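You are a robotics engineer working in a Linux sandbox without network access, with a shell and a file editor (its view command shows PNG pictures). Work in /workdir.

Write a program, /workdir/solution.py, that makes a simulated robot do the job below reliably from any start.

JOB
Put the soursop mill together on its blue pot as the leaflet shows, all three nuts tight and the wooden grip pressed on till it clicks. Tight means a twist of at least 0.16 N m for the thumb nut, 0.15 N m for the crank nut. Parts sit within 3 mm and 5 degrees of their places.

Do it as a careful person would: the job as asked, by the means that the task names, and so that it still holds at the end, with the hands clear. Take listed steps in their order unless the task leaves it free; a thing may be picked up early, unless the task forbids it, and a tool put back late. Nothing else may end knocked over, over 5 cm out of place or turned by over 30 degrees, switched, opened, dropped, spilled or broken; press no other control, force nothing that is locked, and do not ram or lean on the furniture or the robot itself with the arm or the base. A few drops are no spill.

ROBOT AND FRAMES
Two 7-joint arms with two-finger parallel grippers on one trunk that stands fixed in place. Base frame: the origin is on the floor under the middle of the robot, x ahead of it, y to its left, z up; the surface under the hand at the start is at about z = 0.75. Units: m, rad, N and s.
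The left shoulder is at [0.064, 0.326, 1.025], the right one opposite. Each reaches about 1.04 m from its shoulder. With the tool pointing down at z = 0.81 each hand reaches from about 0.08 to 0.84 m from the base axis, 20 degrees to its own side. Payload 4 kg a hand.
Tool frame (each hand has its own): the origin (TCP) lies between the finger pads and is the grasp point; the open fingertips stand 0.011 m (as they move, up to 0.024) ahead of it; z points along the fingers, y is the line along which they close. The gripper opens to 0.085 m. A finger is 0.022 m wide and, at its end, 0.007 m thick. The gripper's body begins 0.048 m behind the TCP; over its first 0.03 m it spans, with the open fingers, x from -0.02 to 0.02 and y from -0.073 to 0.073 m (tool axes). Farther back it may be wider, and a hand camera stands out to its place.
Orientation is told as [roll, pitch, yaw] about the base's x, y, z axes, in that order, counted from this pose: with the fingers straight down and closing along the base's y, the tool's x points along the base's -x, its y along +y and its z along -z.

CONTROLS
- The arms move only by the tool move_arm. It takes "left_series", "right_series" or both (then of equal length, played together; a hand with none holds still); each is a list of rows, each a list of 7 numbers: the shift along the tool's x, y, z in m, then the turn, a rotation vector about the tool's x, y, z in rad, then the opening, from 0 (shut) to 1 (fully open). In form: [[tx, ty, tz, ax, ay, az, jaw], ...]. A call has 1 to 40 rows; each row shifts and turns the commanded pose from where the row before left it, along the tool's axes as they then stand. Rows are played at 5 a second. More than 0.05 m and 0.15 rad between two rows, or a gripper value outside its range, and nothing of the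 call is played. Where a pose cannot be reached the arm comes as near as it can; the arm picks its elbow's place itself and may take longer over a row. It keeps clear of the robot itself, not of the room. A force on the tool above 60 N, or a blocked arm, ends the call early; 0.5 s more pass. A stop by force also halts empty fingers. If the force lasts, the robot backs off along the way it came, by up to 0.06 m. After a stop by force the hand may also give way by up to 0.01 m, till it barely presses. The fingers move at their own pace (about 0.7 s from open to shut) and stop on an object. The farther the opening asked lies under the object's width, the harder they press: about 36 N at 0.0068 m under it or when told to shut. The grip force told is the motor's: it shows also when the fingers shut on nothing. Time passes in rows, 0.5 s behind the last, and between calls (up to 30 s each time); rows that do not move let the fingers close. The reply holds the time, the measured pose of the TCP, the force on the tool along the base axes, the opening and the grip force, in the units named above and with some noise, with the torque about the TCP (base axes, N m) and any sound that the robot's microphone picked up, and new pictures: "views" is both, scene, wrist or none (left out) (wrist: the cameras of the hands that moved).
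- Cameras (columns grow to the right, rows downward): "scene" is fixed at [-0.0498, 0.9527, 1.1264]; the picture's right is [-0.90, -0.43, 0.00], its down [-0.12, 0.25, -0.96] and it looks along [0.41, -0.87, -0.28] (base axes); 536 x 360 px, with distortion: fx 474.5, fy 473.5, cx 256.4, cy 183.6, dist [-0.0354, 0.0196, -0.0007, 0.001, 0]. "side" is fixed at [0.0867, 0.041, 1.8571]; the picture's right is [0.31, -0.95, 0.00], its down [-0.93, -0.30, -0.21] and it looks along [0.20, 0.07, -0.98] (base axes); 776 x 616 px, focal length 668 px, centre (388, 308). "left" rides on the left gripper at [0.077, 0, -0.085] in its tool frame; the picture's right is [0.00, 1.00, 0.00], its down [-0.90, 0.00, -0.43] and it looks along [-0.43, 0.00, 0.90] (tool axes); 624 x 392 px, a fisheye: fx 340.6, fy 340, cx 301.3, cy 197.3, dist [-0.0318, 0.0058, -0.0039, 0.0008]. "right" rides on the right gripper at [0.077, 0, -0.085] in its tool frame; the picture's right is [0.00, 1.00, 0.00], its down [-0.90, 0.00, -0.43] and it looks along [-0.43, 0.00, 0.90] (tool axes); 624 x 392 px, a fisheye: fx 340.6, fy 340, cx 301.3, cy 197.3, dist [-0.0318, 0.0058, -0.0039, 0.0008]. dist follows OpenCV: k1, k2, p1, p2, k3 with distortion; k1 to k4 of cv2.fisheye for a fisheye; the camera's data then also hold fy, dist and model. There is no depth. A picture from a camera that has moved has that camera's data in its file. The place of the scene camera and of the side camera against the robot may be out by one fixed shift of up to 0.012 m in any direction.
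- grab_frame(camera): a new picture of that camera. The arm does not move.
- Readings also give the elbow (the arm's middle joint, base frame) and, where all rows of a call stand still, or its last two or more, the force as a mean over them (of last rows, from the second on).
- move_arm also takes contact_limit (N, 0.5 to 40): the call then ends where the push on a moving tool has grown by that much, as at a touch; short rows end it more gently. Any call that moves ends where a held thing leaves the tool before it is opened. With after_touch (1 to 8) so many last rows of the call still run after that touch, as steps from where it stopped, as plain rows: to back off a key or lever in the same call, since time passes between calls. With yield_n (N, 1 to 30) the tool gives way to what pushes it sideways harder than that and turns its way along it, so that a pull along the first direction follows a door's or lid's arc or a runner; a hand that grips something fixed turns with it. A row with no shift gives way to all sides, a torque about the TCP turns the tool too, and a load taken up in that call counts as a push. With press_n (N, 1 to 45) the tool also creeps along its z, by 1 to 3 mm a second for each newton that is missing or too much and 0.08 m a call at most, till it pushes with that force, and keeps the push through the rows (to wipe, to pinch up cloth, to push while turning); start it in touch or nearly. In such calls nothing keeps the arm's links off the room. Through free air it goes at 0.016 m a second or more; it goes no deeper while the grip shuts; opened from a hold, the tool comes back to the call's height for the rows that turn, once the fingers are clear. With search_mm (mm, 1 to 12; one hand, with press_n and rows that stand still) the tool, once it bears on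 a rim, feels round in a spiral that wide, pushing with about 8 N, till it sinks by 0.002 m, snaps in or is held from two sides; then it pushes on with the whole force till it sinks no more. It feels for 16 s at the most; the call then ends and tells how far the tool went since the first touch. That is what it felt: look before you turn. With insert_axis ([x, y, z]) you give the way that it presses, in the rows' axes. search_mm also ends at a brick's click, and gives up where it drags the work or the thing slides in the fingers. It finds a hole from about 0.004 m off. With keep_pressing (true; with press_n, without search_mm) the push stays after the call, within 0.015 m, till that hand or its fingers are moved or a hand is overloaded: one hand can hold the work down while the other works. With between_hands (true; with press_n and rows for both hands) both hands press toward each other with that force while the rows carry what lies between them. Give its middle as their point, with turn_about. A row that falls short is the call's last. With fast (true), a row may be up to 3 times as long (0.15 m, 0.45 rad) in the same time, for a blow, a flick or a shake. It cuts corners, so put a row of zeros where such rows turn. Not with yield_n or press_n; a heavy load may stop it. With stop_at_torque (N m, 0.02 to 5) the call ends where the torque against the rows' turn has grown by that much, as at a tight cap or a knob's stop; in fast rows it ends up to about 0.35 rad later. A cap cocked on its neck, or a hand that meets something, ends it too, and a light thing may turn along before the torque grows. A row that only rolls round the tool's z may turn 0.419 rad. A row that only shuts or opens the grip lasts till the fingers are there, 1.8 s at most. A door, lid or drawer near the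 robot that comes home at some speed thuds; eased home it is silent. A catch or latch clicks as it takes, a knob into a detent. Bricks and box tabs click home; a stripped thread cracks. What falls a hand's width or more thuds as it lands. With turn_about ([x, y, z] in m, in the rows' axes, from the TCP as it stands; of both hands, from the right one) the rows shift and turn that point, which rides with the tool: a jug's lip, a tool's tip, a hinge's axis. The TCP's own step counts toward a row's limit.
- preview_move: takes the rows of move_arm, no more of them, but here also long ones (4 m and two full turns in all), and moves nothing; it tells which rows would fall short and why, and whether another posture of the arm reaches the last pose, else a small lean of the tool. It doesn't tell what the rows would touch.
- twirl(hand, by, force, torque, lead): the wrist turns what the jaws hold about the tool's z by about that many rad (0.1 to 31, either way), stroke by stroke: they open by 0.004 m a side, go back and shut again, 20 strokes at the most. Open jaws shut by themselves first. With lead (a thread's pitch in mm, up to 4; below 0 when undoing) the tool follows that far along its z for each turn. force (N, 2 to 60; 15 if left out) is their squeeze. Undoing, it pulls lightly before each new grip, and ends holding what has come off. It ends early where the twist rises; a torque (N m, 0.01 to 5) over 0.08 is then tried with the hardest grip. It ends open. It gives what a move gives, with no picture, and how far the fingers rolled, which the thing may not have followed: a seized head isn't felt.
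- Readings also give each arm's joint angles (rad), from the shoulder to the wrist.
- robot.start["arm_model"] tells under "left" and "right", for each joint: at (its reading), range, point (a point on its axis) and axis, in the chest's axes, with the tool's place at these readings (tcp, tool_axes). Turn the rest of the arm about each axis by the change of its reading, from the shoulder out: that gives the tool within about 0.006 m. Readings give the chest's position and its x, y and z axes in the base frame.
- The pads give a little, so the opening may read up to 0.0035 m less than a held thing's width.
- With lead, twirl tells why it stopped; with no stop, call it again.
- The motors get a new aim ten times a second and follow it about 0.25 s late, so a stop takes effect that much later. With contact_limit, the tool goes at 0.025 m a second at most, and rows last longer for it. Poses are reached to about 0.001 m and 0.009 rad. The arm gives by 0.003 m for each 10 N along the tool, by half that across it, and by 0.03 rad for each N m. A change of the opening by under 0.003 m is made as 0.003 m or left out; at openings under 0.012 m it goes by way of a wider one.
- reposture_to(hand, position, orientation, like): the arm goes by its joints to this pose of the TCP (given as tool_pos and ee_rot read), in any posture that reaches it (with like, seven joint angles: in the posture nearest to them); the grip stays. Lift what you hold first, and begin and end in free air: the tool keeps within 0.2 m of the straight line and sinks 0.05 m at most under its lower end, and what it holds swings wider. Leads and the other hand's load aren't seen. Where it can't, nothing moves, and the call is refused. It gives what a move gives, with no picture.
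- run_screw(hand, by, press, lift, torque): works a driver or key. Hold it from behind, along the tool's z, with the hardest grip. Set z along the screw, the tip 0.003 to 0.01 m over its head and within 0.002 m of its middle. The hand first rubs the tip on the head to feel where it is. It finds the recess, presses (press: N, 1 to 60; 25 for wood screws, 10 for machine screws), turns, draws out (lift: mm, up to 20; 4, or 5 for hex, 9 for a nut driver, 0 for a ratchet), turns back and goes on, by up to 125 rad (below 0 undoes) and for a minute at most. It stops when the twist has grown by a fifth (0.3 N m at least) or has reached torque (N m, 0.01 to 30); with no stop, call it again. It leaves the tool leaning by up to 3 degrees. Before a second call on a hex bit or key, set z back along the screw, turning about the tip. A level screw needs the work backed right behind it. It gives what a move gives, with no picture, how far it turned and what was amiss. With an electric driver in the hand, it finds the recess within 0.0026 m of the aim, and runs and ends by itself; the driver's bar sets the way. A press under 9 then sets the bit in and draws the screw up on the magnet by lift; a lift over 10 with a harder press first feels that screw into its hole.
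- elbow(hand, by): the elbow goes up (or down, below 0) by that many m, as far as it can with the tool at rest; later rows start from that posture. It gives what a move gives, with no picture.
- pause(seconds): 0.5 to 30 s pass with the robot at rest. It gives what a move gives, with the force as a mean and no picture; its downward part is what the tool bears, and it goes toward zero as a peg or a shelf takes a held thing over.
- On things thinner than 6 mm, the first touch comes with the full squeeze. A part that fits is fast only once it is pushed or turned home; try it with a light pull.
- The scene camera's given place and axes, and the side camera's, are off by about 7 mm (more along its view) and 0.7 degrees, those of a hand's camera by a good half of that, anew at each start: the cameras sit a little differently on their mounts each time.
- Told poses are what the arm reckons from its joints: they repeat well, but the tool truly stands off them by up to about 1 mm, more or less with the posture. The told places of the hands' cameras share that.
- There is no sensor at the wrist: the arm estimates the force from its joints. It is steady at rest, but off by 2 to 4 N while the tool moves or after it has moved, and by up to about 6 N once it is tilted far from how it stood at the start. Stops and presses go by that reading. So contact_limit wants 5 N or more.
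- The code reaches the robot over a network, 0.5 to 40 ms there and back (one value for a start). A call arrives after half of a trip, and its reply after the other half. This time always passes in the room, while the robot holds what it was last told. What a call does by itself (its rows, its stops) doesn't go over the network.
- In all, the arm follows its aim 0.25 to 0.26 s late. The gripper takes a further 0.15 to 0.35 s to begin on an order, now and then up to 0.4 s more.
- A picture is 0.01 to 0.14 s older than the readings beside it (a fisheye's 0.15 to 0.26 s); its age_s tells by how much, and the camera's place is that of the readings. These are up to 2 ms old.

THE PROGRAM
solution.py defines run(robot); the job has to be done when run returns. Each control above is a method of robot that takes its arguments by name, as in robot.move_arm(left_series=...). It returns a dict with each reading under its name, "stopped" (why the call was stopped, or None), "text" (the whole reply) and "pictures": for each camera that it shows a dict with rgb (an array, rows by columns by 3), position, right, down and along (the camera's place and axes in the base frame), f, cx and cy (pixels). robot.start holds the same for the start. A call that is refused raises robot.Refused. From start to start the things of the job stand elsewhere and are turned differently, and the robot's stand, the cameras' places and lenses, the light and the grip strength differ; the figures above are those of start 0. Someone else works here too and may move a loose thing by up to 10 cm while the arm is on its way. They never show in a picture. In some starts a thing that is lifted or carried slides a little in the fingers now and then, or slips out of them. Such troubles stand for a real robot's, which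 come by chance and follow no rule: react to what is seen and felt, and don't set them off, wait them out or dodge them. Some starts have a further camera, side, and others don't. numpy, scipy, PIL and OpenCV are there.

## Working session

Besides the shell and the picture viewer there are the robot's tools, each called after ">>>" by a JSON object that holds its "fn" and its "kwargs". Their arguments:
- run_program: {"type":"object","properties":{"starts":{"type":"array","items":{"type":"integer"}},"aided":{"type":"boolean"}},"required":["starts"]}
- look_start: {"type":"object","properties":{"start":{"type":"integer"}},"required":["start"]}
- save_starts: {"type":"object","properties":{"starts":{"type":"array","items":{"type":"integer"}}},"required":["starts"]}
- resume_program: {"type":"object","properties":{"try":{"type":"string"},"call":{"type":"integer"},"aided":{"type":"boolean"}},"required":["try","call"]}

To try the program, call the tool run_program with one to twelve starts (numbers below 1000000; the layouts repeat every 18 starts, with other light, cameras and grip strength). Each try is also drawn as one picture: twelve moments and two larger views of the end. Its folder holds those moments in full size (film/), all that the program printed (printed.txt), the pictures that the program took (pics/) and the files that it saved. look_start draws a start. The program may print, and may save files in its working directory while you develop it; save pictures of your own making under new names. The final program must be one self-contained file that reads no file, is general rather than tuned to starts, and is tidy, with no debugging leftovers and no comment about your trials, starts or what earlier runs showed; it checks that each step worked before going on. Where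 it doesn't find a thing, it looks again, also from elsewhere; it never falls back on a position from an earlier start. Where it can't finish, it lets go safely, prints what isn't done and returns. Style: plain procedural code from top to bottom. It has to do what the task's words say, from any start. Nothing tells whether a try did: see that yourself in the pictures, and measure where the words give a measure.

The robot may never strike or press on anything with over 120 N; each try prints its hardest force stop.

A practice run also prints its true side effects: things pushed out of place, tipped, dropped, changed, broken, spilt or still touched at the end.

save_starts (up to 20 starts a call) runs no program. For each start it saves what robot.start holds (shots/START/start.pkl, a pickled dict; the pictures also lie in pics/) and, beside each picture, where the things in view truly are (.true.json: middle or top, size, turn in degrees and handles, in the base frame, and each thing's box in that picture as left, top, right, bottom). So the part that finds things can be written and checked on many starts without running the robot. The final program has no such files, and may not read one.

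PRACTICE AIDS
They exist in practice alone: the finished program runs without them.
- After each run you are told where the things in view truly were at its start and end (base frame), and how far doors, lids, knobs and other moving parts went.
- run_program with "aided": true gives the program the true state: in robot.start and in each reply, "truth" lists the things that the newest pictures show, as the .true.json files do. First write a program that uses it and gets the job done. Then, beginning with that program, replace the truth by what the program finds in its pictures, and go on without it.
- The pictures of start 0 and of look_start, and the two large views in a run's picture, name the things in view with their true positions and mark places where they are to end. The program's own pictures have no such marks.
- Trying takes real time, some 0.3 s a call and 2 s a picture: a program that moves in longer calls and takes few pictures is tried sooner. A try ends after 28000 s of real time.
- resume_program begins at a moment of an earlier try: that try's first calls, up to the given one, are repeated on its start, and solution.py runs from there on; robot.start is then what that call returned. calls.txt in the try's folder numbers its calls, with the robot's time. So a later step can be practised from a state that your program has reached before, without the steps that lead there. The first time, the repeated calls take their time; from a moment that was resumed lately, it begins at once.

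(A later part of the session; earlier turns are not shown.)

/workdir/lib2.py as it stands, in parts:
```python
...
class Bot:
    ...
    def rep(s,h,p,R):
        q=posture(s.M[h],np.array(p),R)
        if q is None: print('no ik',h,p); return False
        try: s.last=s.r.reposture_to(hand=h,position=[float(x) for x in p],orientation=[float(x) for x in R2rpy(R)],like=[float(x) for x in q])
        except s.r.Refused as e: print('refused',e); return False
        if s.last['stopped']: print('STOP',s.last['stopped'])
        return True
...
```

View /workdir/tmp/m.png

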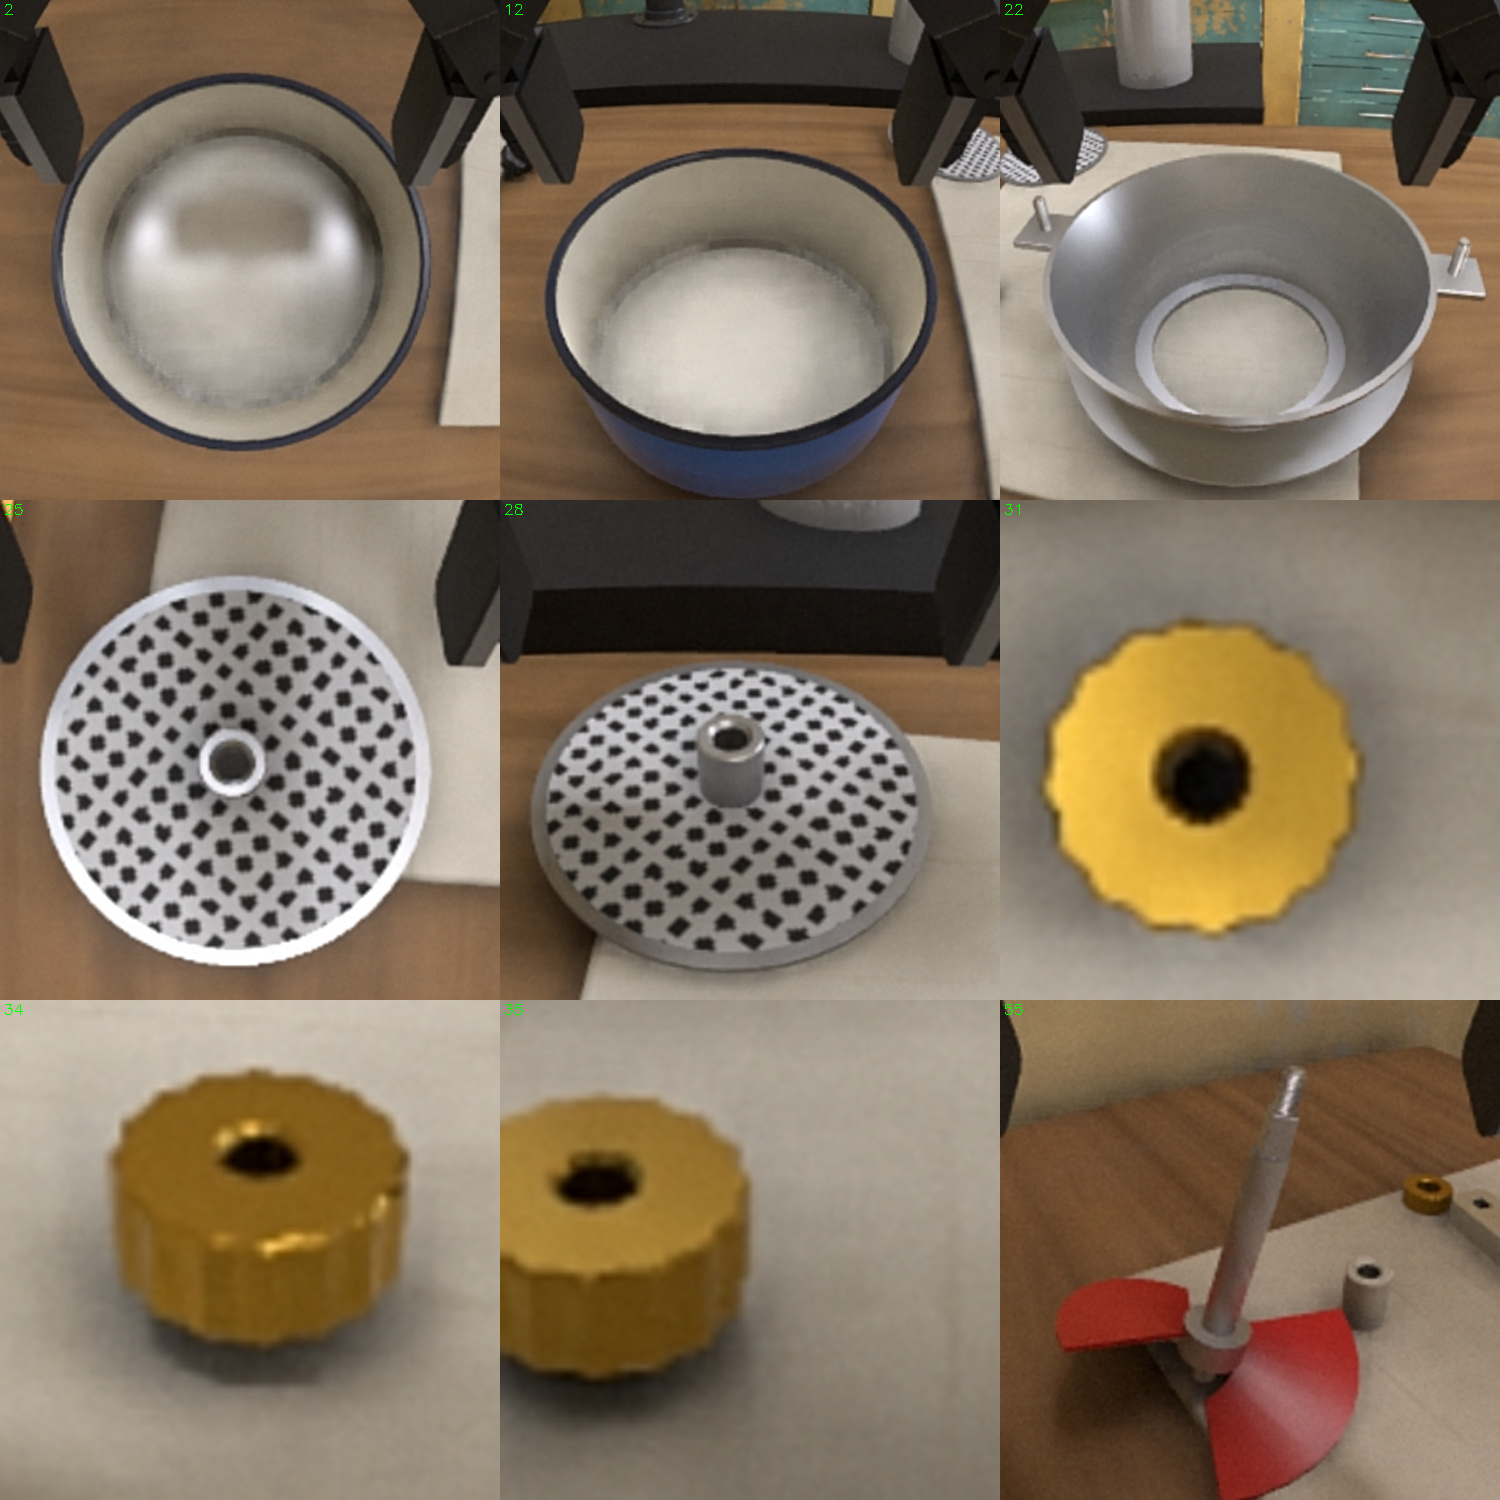

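```bash
cd /workdir; cat > src/a_head.py <<'E'
"""Assemble the soursop mill on its blue pot, in the order of the leaflet.

Parts are found with the hand cameras: colour and outline give a first guess, then the edges of a
3-D model are fitted to several views. A pose is a 4 x 4 matrix; units are m, rad, N and s.
"""
from types import SimpleNamespace

import cv2
import numpy as np
from scipy import ndimage
from scipy.spatial.transform import Rotation

MM = 0.001
TABLE = 0.750
BOARD = 0.758
UP = np.array([0.0, 0.0, 1.0])
HANDS = ("left", "right")

S = SimpleNamespace()  # the robot, its last readings and what is known of the room


class Trouble(Exception):
    """A step did not work."""


# ---------------------------------------------------------------- poses

def unit(v):
    v = np.asarray(v, float)
    return v / (np.linalg.norm(v, axis=-1, keepdims=True) + 1e-12)


def wrap(angle, period=2 * np.pi):
    return (angle + period / 2) % period - period / 2


def heading(angle):
    return np.array([np.cos(angle), np.sin(angle), 0.0])


def azimuth(v):
    return np.arctan2(v[1], v[0])


def pose(position=(0, 0, 0), turn=(0, 0, 0)):
    """A pose from a position and a rotation vector or matrix."""
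    T = np.eye(4)
    turn = np.array(turn, float)
    T[:3, :3] = turn if turn.ndim == 2 else cv2.Rodrigues(turn)[0]
    T[:3, 3] = position
    return T


def inv(T):
    return pose(-T[:3, :3].T @ T[:3, 3], T[:3, :3].T)


def apply(T, points):
    return np.asarray(points) @ T[:3, :3].T + T[:3, 3]


def turn_of(T):
    return Rotation.from_matrix(T[:3, :3]).as_rotvec()


def shifted(T, by):
    return pose(T[:3, 3] + by, T[:3, :3])


def turned(T, turn, about):
    """T turned about a point of the base frame."""
    return pose(about, turn) @ pose(-np.asarray(about)) @ T


def tilt(T):
    return np.arccos(np.clip(T[2, 2], -1, 1))


def levelled(T):
    """T with its z axis set upright by the shortest turn."""
    return turned(T, unit(np.cross(T[:3, 2], UP)) * tilt(T), T[:3, 3])


def gap(A, B):
    return np.linalg.norm(A[:3, 3] - B[:3, 3])


E
cat > src/b_shape.py <<'E'
# ---------------------------------------------------------------- shapes, given in mm

def loft(rings, closed=True):
    """A skin over a stack of rings: its triangles, and points on its edges with the normals beside them."""
    v = np.array(rings, float) * MM
    if closed:
        v = np.concatenate([v, v[:, :1]], 1)
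    a, b, c, d = v[:-1, :-1], v[:-1, 1:], v[1:, 1:], v[1:, :-1]
    normal = unit(np.cross(c - a, d - b))
    across = np.concatenate([-normal[:1], normal, -normal[-1:]], 0)
    along = np.concatenate([normal[:, -1:], normal, normal[:, :1]] if closed
                           else [-normal[:, :1], normal, -normal[:, -1:]], 1)
    last = -1 if closed else None
    start, end, n1, n2 = (np.vstack([x.reshape(-1, 3) for x in pair]) for pair in (
        (v[:, :-1], v[:-1, :last]), (v[:, 1:], v[1:, :last]),
        (across[:-1], along[:, :-1][:, :last]), (across[1:], along[:, 1:][:, :last])))
    length = np.linalg.norm(end - start, axis=1)
    count = np.ceil(length / (0.0012 + 0.012 * np.ptp(v[..., 0])) - 1e-3).astype(int)
    edge = np.repeat(np.arange(len(count)), count)
    share = (np.arange(len(edge)) - np.repeat(np.cumsum(count) - count, count) + 0.5) / count[edge]
    triangles = np.concatenate([np.stack([a, b, c], 2), np.stack([a, c, d], 2)]).reshape(-1, 3, 3)
    return dict(triangles=triangles, points=start[edge] + (end - start)[edge] * share[:, None],
                tangents=unit(end - start)[edge], n1=n1[edge], n2=n2[edge], weights=length[edge] / count[edge])


def lathe(profile, x=0.0, sides=32, lobes=0):
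    """A turned body. The profile (r, z) runs up the outside; a third number gives the depth of the lobes."""
    a = np.arange(sides) * 2 * np.pi / sides
    rings = []
    for r, z, *depth in profile:
        radius = r - sum(depth) * (1 - np.cos(lobes * a)) / 2
        rings.append(np.c_[x + radius * np.cos(a), radius * np.sin(a), np.full(sides, z)])
    return loft(rings)


def prism(outline, low, high):
    """A convex, anticlockwise outline drawn up from low to high."""
    outline = np.array(outline, float)
    middle = outline * 0 + outline.mean(0)
    return loft([np.c_[xy, np.full(len(xy), z)]
                 for xy, z in ((middle, low), (outline, low), (outline, high), (middle, high))])


def box(x0, x1, y0, y1, low, high):
    return prism([(x0, y0), (x1, y0), (x1, y1), (x0, y1)], low, high)


def arc(x, y, r, start, end, count=8):
    return [(x + r * np.cos(a), y + r * np.sin(a)) for a in np.radians(np.linspace(start, end, count))]


def shape(*skins, **facts):
    """A part made of skins."""
    part = SimpleNamespace(**{key: np.concatenate([s[key] for s in skins]) for key in skins[0]}, **facts)
    t = part.triangles
    normals = np.cross(t[:, 1] - t[:, 0], t[:, 2] - t[:, 0])
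    real = np.linalg.norm(normals, axis=1) > 1e-12
    part.triangles, part.normals = t[real], normals[real]
    part.sharp = (part.n1 * part.n2).sum(1) < 0.7
    part.middle = (part.points.min(0) + part.points.max(0)) / 2
    part.radius = np.linalg.norm(part.points - part.middle, axis=1).max()
    return part


def hidden(part, eye, points):
    """Which points the part hides from the eye; all in the part's frame."""
    front = ((eye - part.triangles[:, 0]) * part.normals).sum(1) > 0
    a, b, c = (part.triangles[front] - eye).astype(np.float32).transpose(1, 0, 2)
    rays = (points - eye).astype(np.float32)
    rays *= 1 - 0.0012 / np.linalg.norm(rays, axis=1, keepdims=True)
    n = part.normals[front].astype(np.float32)
    hit = rays @ n.T < (a * n).sum(1)
    for p, q in ((a, b), (b, c), (c, a)):
        hit &= rays @ np.cross(p, q).T <= 0
    return hit.any(1)


def contour(part, T, view, most=250, screens=()):
    """Indices and weights of the part's edge points that the view sees, past the screening (part, pose)s."""
    eye = apply(inv(T), view.pose[:3, 3])
    rays = unit(eye - part.points)
    f1, f2 = (rays * part.n1).sum(1) > 0, (rays * part.n2).sum(1) > 0
    weights = part.weights * np.linalg.norm(np.cross(rays, part.tangents), axis=1) * np.where(f1 != f2, 1.0, 0.6)
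    index = np.flatnonzero((f1 != f2) | (part.sharp & f1))
    total = np.cumsum(weights[index])
    index, count = np.unique(index[np.searchsorted(total, (np.arange(most) + 0.5) * total[-1] / most)],
                             return_counts=True)
    seen = ~hidden(part, eye, part.points[index])
    for other, place in screens:
        back = inv(place)
        seen &= ~hidden(other, apply(back, view.pose[:3, 3]), apply(back @ T, part.points[index]))
    return index[seen], count[seen] / most


E
cat > src/d_vision.py <<'E'
# ---------------------------------------------------------------- pictures

def make_view(picture, hand, mount):
    """A picture with the camera's told pose and its pose corrected by the measured mount."""
    axes = np.c_[picture["right"], picture["down"], picture["along"]]
    told = pose(picture["position"], Rotation.from_matrix(axes).as_matrix())
    rgb = picture["rgb"].astype(np.float32)
    return SimpleNamespace(hand=hand, told=told, pose=told @ mount, rgb=rgb, smooth=cv2.GaussianBlur(rgb, (0, 0), 0.6),
                           focal=np.array([picture["f"], picture.get("fy", picture["f"])]),
                           centre=np.array([picture["cx"], picture["cy"]]), dist=np.array(picture["dist"])[:4],
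                           usable=np.ones(rgb.shape[:2], np.uint8), response=None)


def project(view, points):
    p = (points - view.pose[:3, 3]) @ view.pose[:3, :3]
    r = np.hypot(p[..., 0], p[..., 1]) + 1e-12
    angle = np.minimum(np.arctan2(r, p[..., 2]), 1.4)
    bent = angle * np.polyval([*view.dist[::-1], 1.0], angle ** 2)
    return p[..., :2] * (bent / r)[..., None] * view.focal + view.centre


def rays_of(view, pixels):
    p = (np.asarray(pixels, float) - view.centre) / view.focal
    bent = angle = np.hypot(p[..., 0], p[..., 1]) + 1e-12
    for _ in range(5):
        angle = bent / np.polyval([*view.dist[::-1], 1.0], angle ** 2)
    return np.concatenate([p * (np.sin(angle) / bent)[..., None], np.cos(angle)[..., None]], -1) @ view.pose[:3, :3].T


def sample(image, pixels, mode=cv2.INTER_LINEAR):
    """The image's values at an array of pixels; zero outside it."""
    flat = pixels.reshape(-1, 2).astype(np.float32)
    rows = np.resize(flat, (-(-len(flat) // 1024), 1024, 2))
    values = cv2.remap(image, rows, None, mode).reshape(-1, *image.shape[2:])
    return values[:len(flat)].reshape(*pixels.shape[:-1], *image.shape[2:])


def in_sight(view, pixels):
    return sample(view.usable, pixels, cv2.INTER_NEAREST) > 0


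def pixels_and_normals(view, points, tangents):
    pixels = project(view, points)
    along = unit(project(view, points + tangents * 1e-4) - pixels)
    return pixels, np.stack([along[..., 1], -along[..., 0]], -1)


def nearest_edges(view, pixels, normals, spread):
    """How far along each normal the likeliest edge lies, and how sure that is (0 to 1)."""
    steps = np.arange(-np.ceil(2.5 * spread + 1), np.ceil(2.5 * spread + 1) + 0.1, 0.5)
    line = pixels[:, None] + steps[:, None] * normals[:, None]
    side = 1.2 * normals[:, None, ::-1] * [1, -1]
    colour = (sample(view.smooth, line - side) + sample(view.smooth, line) + sample(view.smooth, line + side)) / 3
    slope = np.linalg.norm(colour[:, 2:] - colour[:, :-2], axis=2)
    before, here, after = slope[:, :-2], slope[:, 1:-1], slope[:, 2:]
    offset = steps[2:-2] + 0.25 * (after - before) / np.maximum(2 * here - before - after, 1e-3)
    contrast = here / (colour[:, 2:-2].mean(2) + 40)
    strength = contrast ** 2 / (contrast ** 2 + 0.08 ** 2) * (1 + np.minimum(contrast, 0.5)) / 1.5
    peak = (here > before) & (here >= after) & in_sight(view, line[:, 2:-2])
    likely = np.where(peak, strength * np.exp(-0.5 * np.minimum((offset / spread) ** 2, 50)), 0)
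    best = likely.argmax(1)[:, None]
    return (np.take_along_axis(np.where(peak, offset, 0), best, 1)[:, 0], np.take_along_axis(likely, best, 1)[:, 0])


def edge_equations(view, points, tangents, weights, spread, about):
    """Offsets to the edges, their weights, and how a shift and a turn of the points would change them."""
    pixels, normals = pixels_and_normals(view, points, tangents)
    offset, sure = nearest_edges(view, pixels, normals, spread)
    by_shift = np.stack([((project(view, points + d) - pixels) * normals).sum(1) for d in np.eye(3) * 1e-5], 1) / 1e-5
    return offset, sure * weights * in_sight(view, pixels), np.c_[by_shift, np.cross(points - about, by_shift)]


E
cat > build.py <<'E'
import glob,sys
def text(): return ''.join(open(f).read() for f in sorted(glob.glob('/workdir/src/*.py'))).rstrip()+'\n'
if __name__=='__main__':
    open('/workdir/mill.py','w').write(text())
    if len(sys.argv)>1: open('/workdir/solution.py','w').write(text()+(open(sys.argv[1]).read() if sys.argv[1]!='final' else ''))
E
cat > tmp/geo.py <<'E'
# dev: joint fit of geometry parameters, pose and mount
import sys,pickle; sys.path.insert(0,'/workdir')
from mill import *
np.set_printoptions(precision=3,suppress=True,linewidth=200)
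def overlay(view,items,half=None,size=500,centre=None):
    pts=[]
    for part,T in items:
        i,w=contour(part,T,view,600); pts.append(project(view,apply(T,part.points[i])))
    allp=np.vstack(pts); c=(allp.min(0)+allp.max(0))/2 if centre is None else centre
    half=half or np.ptp(allp,axis=0).max()*0.6+4
    s=size/(2*half); A=np.array([[-s,0,size/2+s*c[0]],[0,-s,size/2+s*c[1]]])
    im=cv2.warpAffine(np.clip(255*(view.rgb/255)**0.8,0,255).astype(np.uint8)[:,:,::-1].copy(),A,(size,size),flags=cv2.INTER_CUBIC)
    for k,p in enumerate(pts):
        for q in p@A[:,:2].T+A[:,2]: cv2.circle(im,(int(q[0]*16),int(q[1]*16)),12,[(0,255,0),(255,0,255),(255,255,0)][k%3],-1,cv2.LINE_AA,4)
    return im
def sheet(ims,cols,out='/workdir/tmp/m.png'):
    ims=list(ims)
    while len(ims)%cols: ims.append(ims[0]*0)
    cv2.imwrite(out,np.vstack([np.hstack(ims[i:i+cols]) for i in range(0,len(ims),cols)]))
def tri_uv(part,i): pass
def geofit(make,g,T,views,free=(),mounts=None,prior=(.01,.01,.01,.2,.2,.2),spreads=(4,3,2,1.5,1,1,.8,.8),perview=0,fitmount=False,verbose=True):
    g=dict(g); T=T.copy(); free=list(free); nv=len(views); D=[np.eye(4) for v in views]; M=np.eye(4); T0=T.copy(); acc=np.zeros((nv,6))
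    base=[v.pose.copy() for v in views]
    for sp in spreads:
        part=make(**g); dparts=[]
        for k in free:
            for e in (1e-3,-1e-3,1e-4):
                dp=make(**{**g,k:g[k]+e})
                if len(dp.points)==len(part.points): break
            dparts.append((dp.points-part.points)/e)
        n=12+len(free)+6*nv; H=np.zeros((n,n)); b=np.zeros(n); c=apply(T,part.middle); rs=[]
        for vi,v in enumerate(views):
            v.pose=base[vi]@M@D[vi]
            i,w=contour(part,T,v,500); P=apply(T,part.points[i])
            o,w,J=edge_equations(v,P,part.tangents[i]@T[:3,:3].T,w,sp,c)
            A=np.zeros((len(o),n)); A[:,:6]=J
            Rc=v.pose[:3,:3]; Jc=-np.c_[J[:,:3]@Rc,np.cross(P-v.pose[:3,3],J[:,:3])@Rc]
            if fitmount: A[:,6:12]=Jc
            for k,dp in enumerate(dparts): A[:,12+k]=(J[:,:3]*(dp[i]@T[:3,:3].T)).sum(1)
            s=12+len(free)+6*vi
            if perview: A[:,s:s+6]=Jc
            w=w*400; H+=A.T@(A*w[:,None]); b+=A.T@(w*o); rs.append((np.sqrt((w*o*o).sum()/w.sum()),w.sum()/400))
        pv=np.array([1e-3]*3+[1.5e-3]*3)*max(perview,1e-3)
        pr=np.r_[1/np.array(prior)**2,[1e4]*3+[1e3]*3,[1.]*len(free),np.tile(1/pv**2,nv)]
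        b[12+len(free):]-=(acc/pv**2).ravel()
        d=np.linalg.solve(H+np.diag(pr),b)
        T=shifted(turned(T,d[3:6],c),d[:3]); M=M@pose(d[6:9],d[9:12])
        for k,name in enumerate(free): g[name]+=d[12+k]
        acc+=d[12+len(free):].reshape(nv,6); D=[pose(a[:3],a[3:]) for a in acc]
    for vi,v in enumerate(views): v.pose=base[vi]@M@D[vi]
    if verbose:
        print('pos',T[:3,3]*1000,'tilt',np.degrees(tilt(T)).round(2),'yaw',np.degrees(azimuth(T[:3,0])).round(2),{k:round(float(g[k]),2) for k in free})
        print(' rms/score',np.array(rs).T.round(2).tolist())
        if fitmount: print(' mount',M[:3,3]*1000,np.degrees(turn_of(M)))
    return g,T,M,acc
E
cat > tmp/g1.py <<'E'
from geo import *
P=pickle.load(open('/workdir/runs/005_start0/pics.pkl','rb'))
def pot(r=77.3,b=2.3,z=67.7,w=77):
    return shape(lathe(arc(r,z,b,-90,270,17),sides=96))
mounts={}
for h,ids,c in (('left',range(15),[.479,.113,.75]),('right',range(36,49),[.508,.097,.75])):
    V=[make_view(P[i],h,np.eye(4)) for i in ids]
    for v in V: v.usable=(cv2.erode((v.smooth.max(2)>0).astype(np.uint8),np.ones((5,5)))); v.usable[235:,:215]=0; v.usable[235:,400:]=0
    g,T,M,acc=geofit(pot,dict(r=77.3,b=2.3,z=67.7),pose(c),V,[],fitmount=True,spreads=(8,8,6,6,4,4,3,3),prior=(.01,.01,.01,1e-5,1e-5,1e-5))
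    g,T,M2,acc=geofit(pot,g,T,V,['r','b'],fitmount=True,perview=0.7,prior=(.01,.01,.01,1e-5,1e-5,1e-5))
    M=M@M2; print(M[:3,3]*1000,np.degrees(turn_of(M))); mounts[h]=M
    print(np.c_[[v.pose[:3,:3]@a[:3]*1000 for v,a in zip(V,acc)],[v.pose[:3,:3]@a[3:]*1000 for v,a in zip(V,acc)]].round(2))
pickle.dump(mounts,open('mounts0.pkl','wb'))
E
python3 build.py; cd tmp; time python3 g1.py
```

```text
pos [478.2   112.172 749.81 ] tilt 0.0 yaw -0.0 {}
 rms/score [[0.51, 0.46, 0.37, 0.4, 0.39, 0.61, 0.62, 0.74, 0.67, 0.82, 0.53, 0.51, 0.38, 0.45, 0.37], [0.36, 0.37, 0.37, 0.37, 0.36, 0.4, 0.4, 0.4, 0.39, 0.39, 0.42, 0.43, 0.43, 0.43, 0.43]]
 mount [-2.795  2.656 -8.026] [-0.295 -0.213 -0.261]
pos [478.256 112.22  750.102] tilt 0.0 yaw -0.0 {'r': 77.2, 'b': 2.36}
 rms/score [[0.24, 0.23, 0.22, 0.17, 0.21, 0.25, 0.29, 0.23, 0.26, 0.26, 0.3, 0.29, 0.26, 0.29, 0.29], [0.34, 0.35, 0.35, 0.36, 0.35, 0.38, 0.37, 0.37, 0.36, 0.36, 0.39, 0.39, 0.41, 0.41, 0.4]]
 mount [-1.378  0.529  0.133] [ 0.096  0.382 -0.398]
[-4.171  3.192 -7.901] [-0.198  0.168 -0.659]
[[ 0.27  0.04 -0.24  0.03 -0.11 -0.01]
 [ 0.15 -0.08 -0.12  0.01 -0.09  0.01]
 [ 0.1   0.21 -0.23  0.12 -0.1  -0.01]
 [ 0.1  -0.05 -0.14 -0.03 -0.06  0.01]
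 [ 0.05  0.05 -0.17  0.02 -0.04  0.  ]
 [-0.22  0.13  0.27 -0.15 -0.09 -0.02]
 [ 0.15  0.06 -0.18 -0.05 -0.02  0.02]
 [-0.    0.06 -0.14  0.06  0.07 -0.01]
 [ 0.04  0.11 -0.01  0.28  0.1  -0.01]
 [-0.08 -0.1   0.18  0.09 -0.06  0.01]
 [-0.27 -0.17  0.52  0.2  -0.23  0.05]
 [-0.18 -0.19  0.17  0.23  0.09  0.08]
 [-0.16  0.01  0.01  0.15 -0.55 -0.  ]
 [-0.03 -0.07 -0.13  0.21 -0.31  0.01]
 [ 0.09 -0.    0.21  0.39 -0.15  0.02]]
pos [507.606  96.832 750.283] tilt 0.0 yaw -0.0 {}
 rms/score [[0.5, 0.41, 0.49, 0.61, 0.37, 0.55, 0.39, 0.61, 0.85, 0.44, 0.48, 0.42, 0.52], [0.39, 0.41, 0.37, 0.33, 0.35, 0.37, 0.39, 0.38, 0.35, 0.39, 0.41, 0.41, 0.39]]
 mount [-0.284 -0.164  5.706] [-0.039 -0.352  0.061]
pos [507.483  96.944 750.503] tilt 0.0 yaw 0.0 {'r': 77.13, 'b': 2.35}
 rms/score [[0.23, 0.23, 0.23, 0.35, 0.26, 0.31, 0.23, 0.26, 0.3, 0.3, 0.28, 0.33, 0.28], [0.38, 0.39, 0.35, 0.28, 0.33, 0.34, 0.37, 0.36, 0.32, 0.36, 0.39, 0.38, 0.37]]
 mount [-0.379  0.245  0.36 ] [0.036 0.107 0.024]
[-0.666  0.081  6.063] [-0.003 -0.246  0.085]
[[ 0.26 -0.15 -0.18 -0.13 -0.13 -0.01]
 [-0.08  0.03 -0.27  0.07 -0.02 -0.  ]
 [ 0.26  0.09 -0.15  0.05 -0.13  0.02]
 [ 0.03 -0.13 -0.35 -0.03  0.   -0.01]
 [-0.03  0.13  0.1  -0.11 -0.11  0.01]
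 [-0.01  0.13 -0.04 -0.18  0.02 -0.  ]
 [-0.11 -0.04  0.03 -0.05  0.05 -0.  ]
 [ 0.18  0.19  0.04  0.08  0.   -0.03]
 [-0.26  0.12  0.2   0.19 -0.12  0.05]
 [-0.34 -0.19  0.3  -0.04 -0.07  0.04]
 [-0.01 -0.01  0.39  0.43  0.07  0.01]
 [ 0.1   0.08  0.11 -0.02 -0.05 -0.02]
 [-0.   -0.26 -0.19  0.72  0.23 -0.06]]
real	0m4.848s
user	0m7.752s
sys	0m0.456s
```

```bash
cd /workdir/tmp; cat >> geo.py <<'E'
import json,glob
def loadpic(f):
    p=json.load(open(f[:-4]+'.json')); p['rgb']=cv2.imread(f)[:,:,::-1].copy(); return p
MOUNT_TOLD=pose([0.077,0,-0.085],Rotation.from_matrix(np.array([[0,1,0],[-0.9033,0,-0.429],[-0.429,0,0.9033]]).T).as_matrix())
def mask_open(v):
    v.usable[:]=1; v.usable[238:,:205]=0; v.usable[238:,410:]=0; v.usable[375:]=0; return v
E
cat > g2.py <<'E'
from geo import *
M=pickle.load(open('mounts0.pkl','rb'))
# told mount from the start readings
for s in range(0,18,3):
    d=pickle.load(open(f'/workdir/shots/{s}/start.pkl','rb'))
    for h in HANDS:
        v=make_view(d['pictures'][h],h,np.eye(4)); T=pose(d[h+'_tool_pos'],Rotation.from_euler('xyz',d[h+'_ee_rot']).as_matrix()@np.diag([-1,1,-1]))
        X=inv(MOUNT_TOLD)@inv(T)@v.told; print((inv(T)@v.told)[:3,3]*1000,turn_of(X)*1000)
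F=sorted(glob.glob('/workdir/runs/004_start0/pics/*_left.png'))[1:]
ims=[]
for f,w in zip(F,[85.2,68.4,51.4,34.4,17.2,0]):
    v=make_view(loadpic(f),'left',M['left']); T=v.told@inv(MOUNT_TOLD)
    tip=10.9+np.sqrt(57.15**2-(w/2-4.9)**2)-43.0
    fing=shape(box(-11,11,w/2,w/2+7,tip-37.5,tip),box(-11,11,-w/2-7,-w/2,tip-37.5,tip))
    if w in(85.2,34.4,0): 
        c=project(v,apply(T,[0,w/2000,0])); v.rgb=255*(v.rgb/255)**0.6; ims.append(overlay(v,[(fing,T)],centre=c,half=75,size=600))
sheet(ims,3)
E
python3 g2.py
```

```text
[ 76.9  -0.7 -84. ] [-0.001 -1.111 -0.2  ]
[ 76.6   0.2 -84.9] [-0.538 -1.418 -0.22 ]
[ 77.532   0.216 -84.055] [-2.43   1.9   -1.396]
[ 77.2    -0.254 -84.7  ] [-3.13   1.955 -1.086]
[ 77.932  -0.136 -84.056] [-0.904  0.335  2.243]
[ 76.5  -0.1 -84.1] [-1.433  0.349  1.93 ]
[ 76.5     0.668 -84.099] [-2.641  0.176  1.054]
[ 76.831   0.046 -84.654] [-2.428  1.615  0.479]
[ 77.4     0.155 -84.3  ] [-1.119  0.305  0.117]
[ 76.8  -0.1 -84.8] [-1.433 -0.007 -0.685]
[ 77.2   0.3 -84.2] [-1.299  0.117 -0.024]
[ 77.2  -0.1 -84.9] [-1.746  0.783  0.326]
```

View /workdir/tmp/m.png

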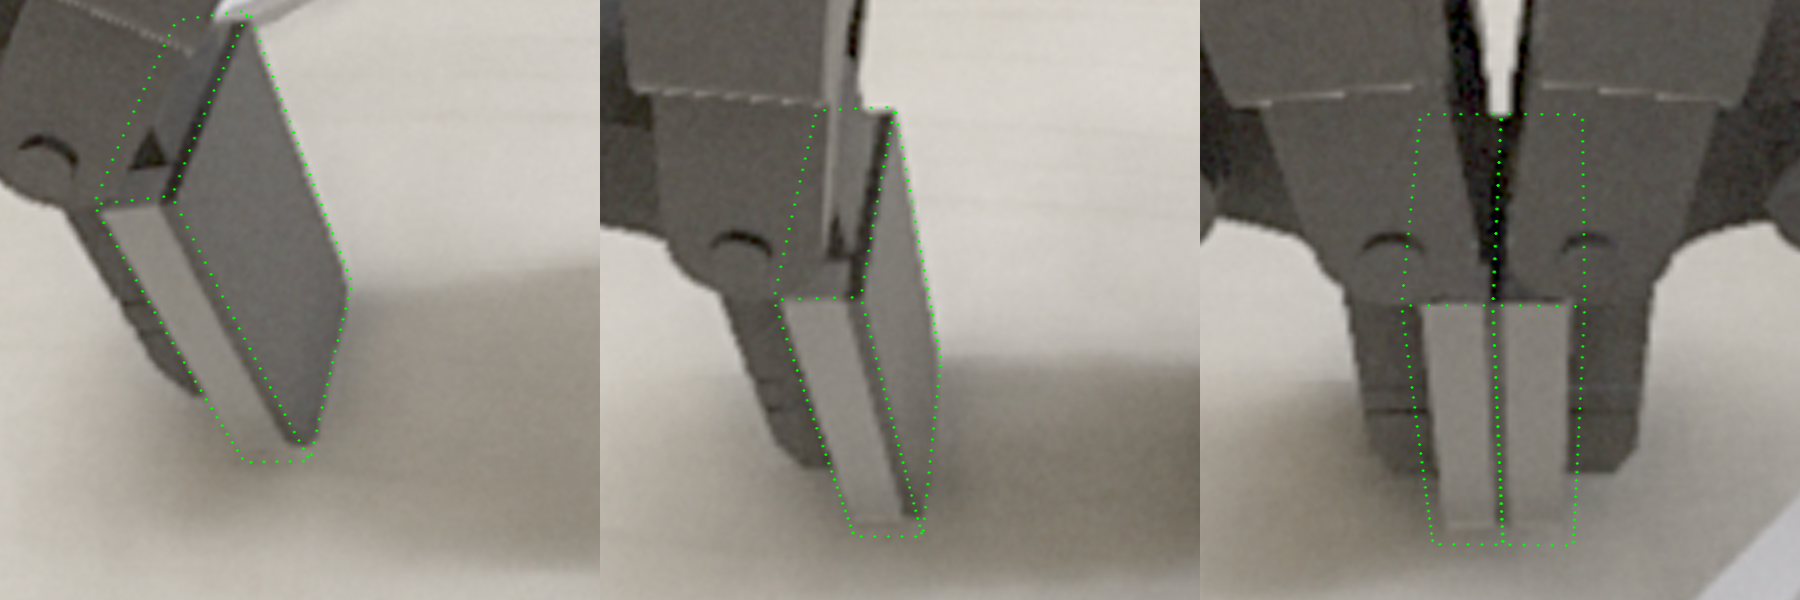

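```bash
cd /workdir/tmp; cat > g3.py <<'E'
from geo import *
P=pickle.load(open('/workdir/runs/005_start0/pics.pkl','rb'))
M=pickle.load(open('mounts0.pkl','rb'))
def views(ids): return [mask_open(make_view(P[i],P[i]['hand'],M[P[i]['hand']])) for i in ids]
def ring(r,z,n=96): return lathe([(r,z),(r-0.01,z),(0,z)],sides=n)
def hopper(ro=78,ri=75,zr=64,l1=52,l0=44,zl=10,fr=84,fz=20,ex=103,ew=11,ez=64,sx=92,sr=3,sz=83):
    sk=[lathe([(l0,zl-2),(l1+3,zl-2),(l1+3,fz-2),(fr,fz-2),(fr,fz),(l1+3,fz),(ro,zr),(ri,zr),(l1,zl),(l0,zl),(l0,zl-2)],sides=96)]
    for s in (1,-1):
        a,b=sorted((s*ro,s*ex)); sk+=[box(a,b,-ew,ew,ez-3,ez),lathe([(sr,ez),(sr,sz-1),(sr-1,sz),(0,sz)],x=s*sx,sides=16)]
    return shape(*sk)
if __name__=='__main__':
    import inspect
    g={k:v.default for k,v in inspect.signature(hopper).parameters.items()}
    V=views(range(15,25)); T=pose([.4935,.4425,.758],[0,0,np.radians(-99)])
    g,T,_,_=geofit(hopper,g,T,V,list(g),prior=(.01,.01,1e-6,1e-5,1e-5,.1),spreads=(6,6,5,4,4,3,3,2,2,1.5,1,1,.8,.8),perview=0.2)
    sheet([overlay(V[i],[(hopper(**g),T)],size=750) for i in (2,7)],2)
E
python3 g3.py
```

```text
pos [494.176 442.374 758.   ] tilt 0.0 yaw -98.59 {'ro': 78.27, 'ri': 78.33, 'zr': 65.74, 'l1': 51.73, 'l0': 43.6, 'zl': 5.96, 'fr': 78.43, 'fz': 11.44, 'ex': 101.82, 'ew': 11.38, 'ez': 65.58, 'sx': 89.61, 'sr': 2.83, 'sz': 82.6}
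 rms/score [[0.25, 0.28, 0.28, 0.26, 0.31, 0.53, 0.53, 0.53, 0.46, 0.44], [0.5, 0.5, 0.51, 0.51, 0.46, 0.22, 0.25, 0.25, 0.31, 0.28]]
```

View /workdir/tmp/m.png

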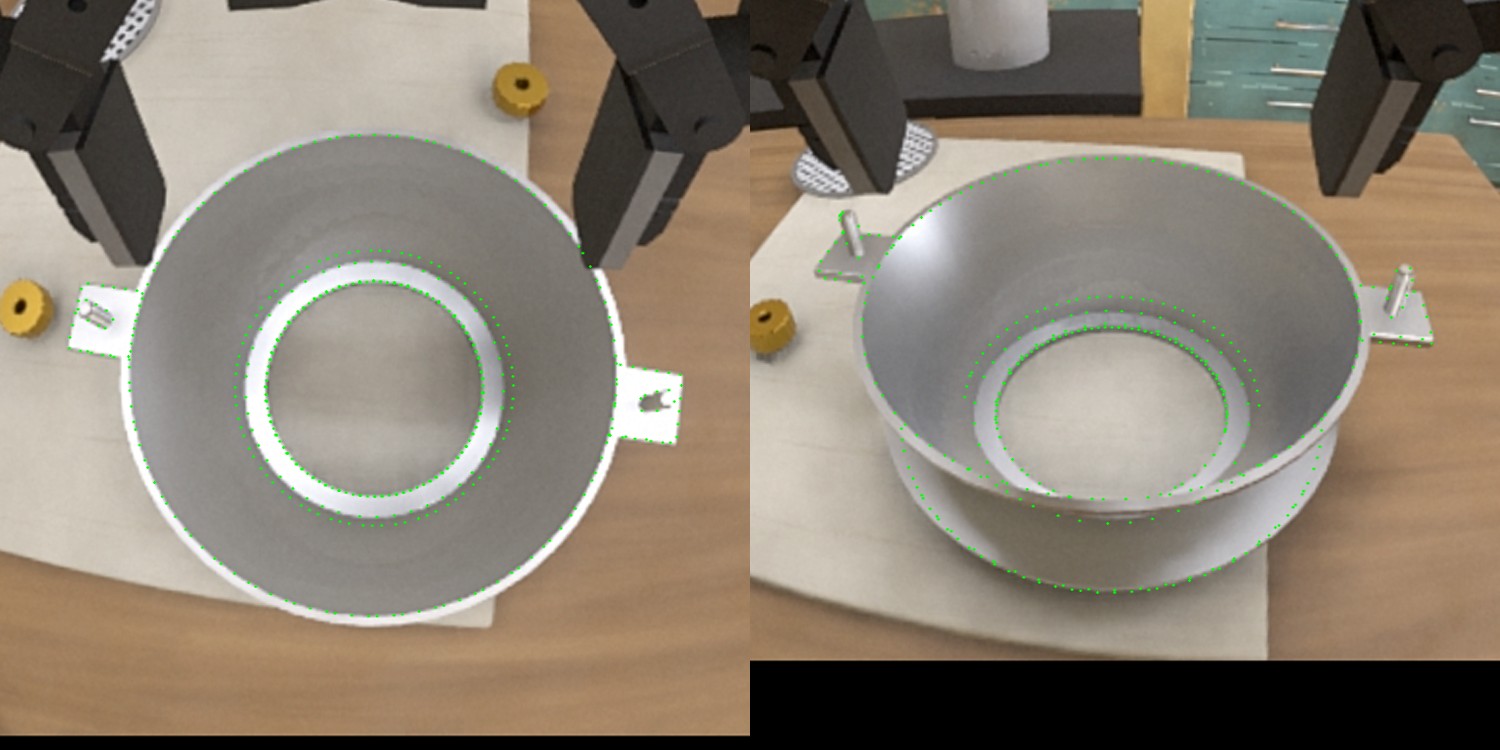

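```bash
cd /workdir/tmp; cat > w1.py <<'E'
import pickle,numpy as np,cv2
ims=[]
for s in (0,5,9,13,15,8):
    p=pickle.load(open(f'/workdir/shots/{s}/start.pkl','rb'))['pictures']['side']
    X,Y=np.meshgrid(np.arange(1.1,-0.1,-0.003),np.arange(0.8,-0.9,-0.003),indexing='ij')
    d=np.stack([X,Y,X*0+.75],-1)-p['position']; z=d@p['along']
    u=d@p['right']/z*p['f']+p['cx']; v=d@p['down']/z*p['f']+p['cy']
    im=cv2.remap(p['rgb'][:,:,::-1].copy(),u.astype('f4'),v.astype('f4'),1)
    for y in (-0.5,-0.6,-0.7): c=int((0.8-y)/.003); cv2.line(im,(c,0),(c,400),(0,255,0),1)
    for x in (0.2,): r=int((1.1-x)/.003); cv2.line(im,(0,r),(600,r),(0,255,0),1)
    cv2.putText(im,str(s),(3,14),0,0.5,(0,255,0),1); ims.append(im)
cv2.imwrite('m.png',np.vstack([np.hstack(ims[:3]),np.hstack(ims[3:])]))
E
python3 w1.py
```

```text
(no output)
```

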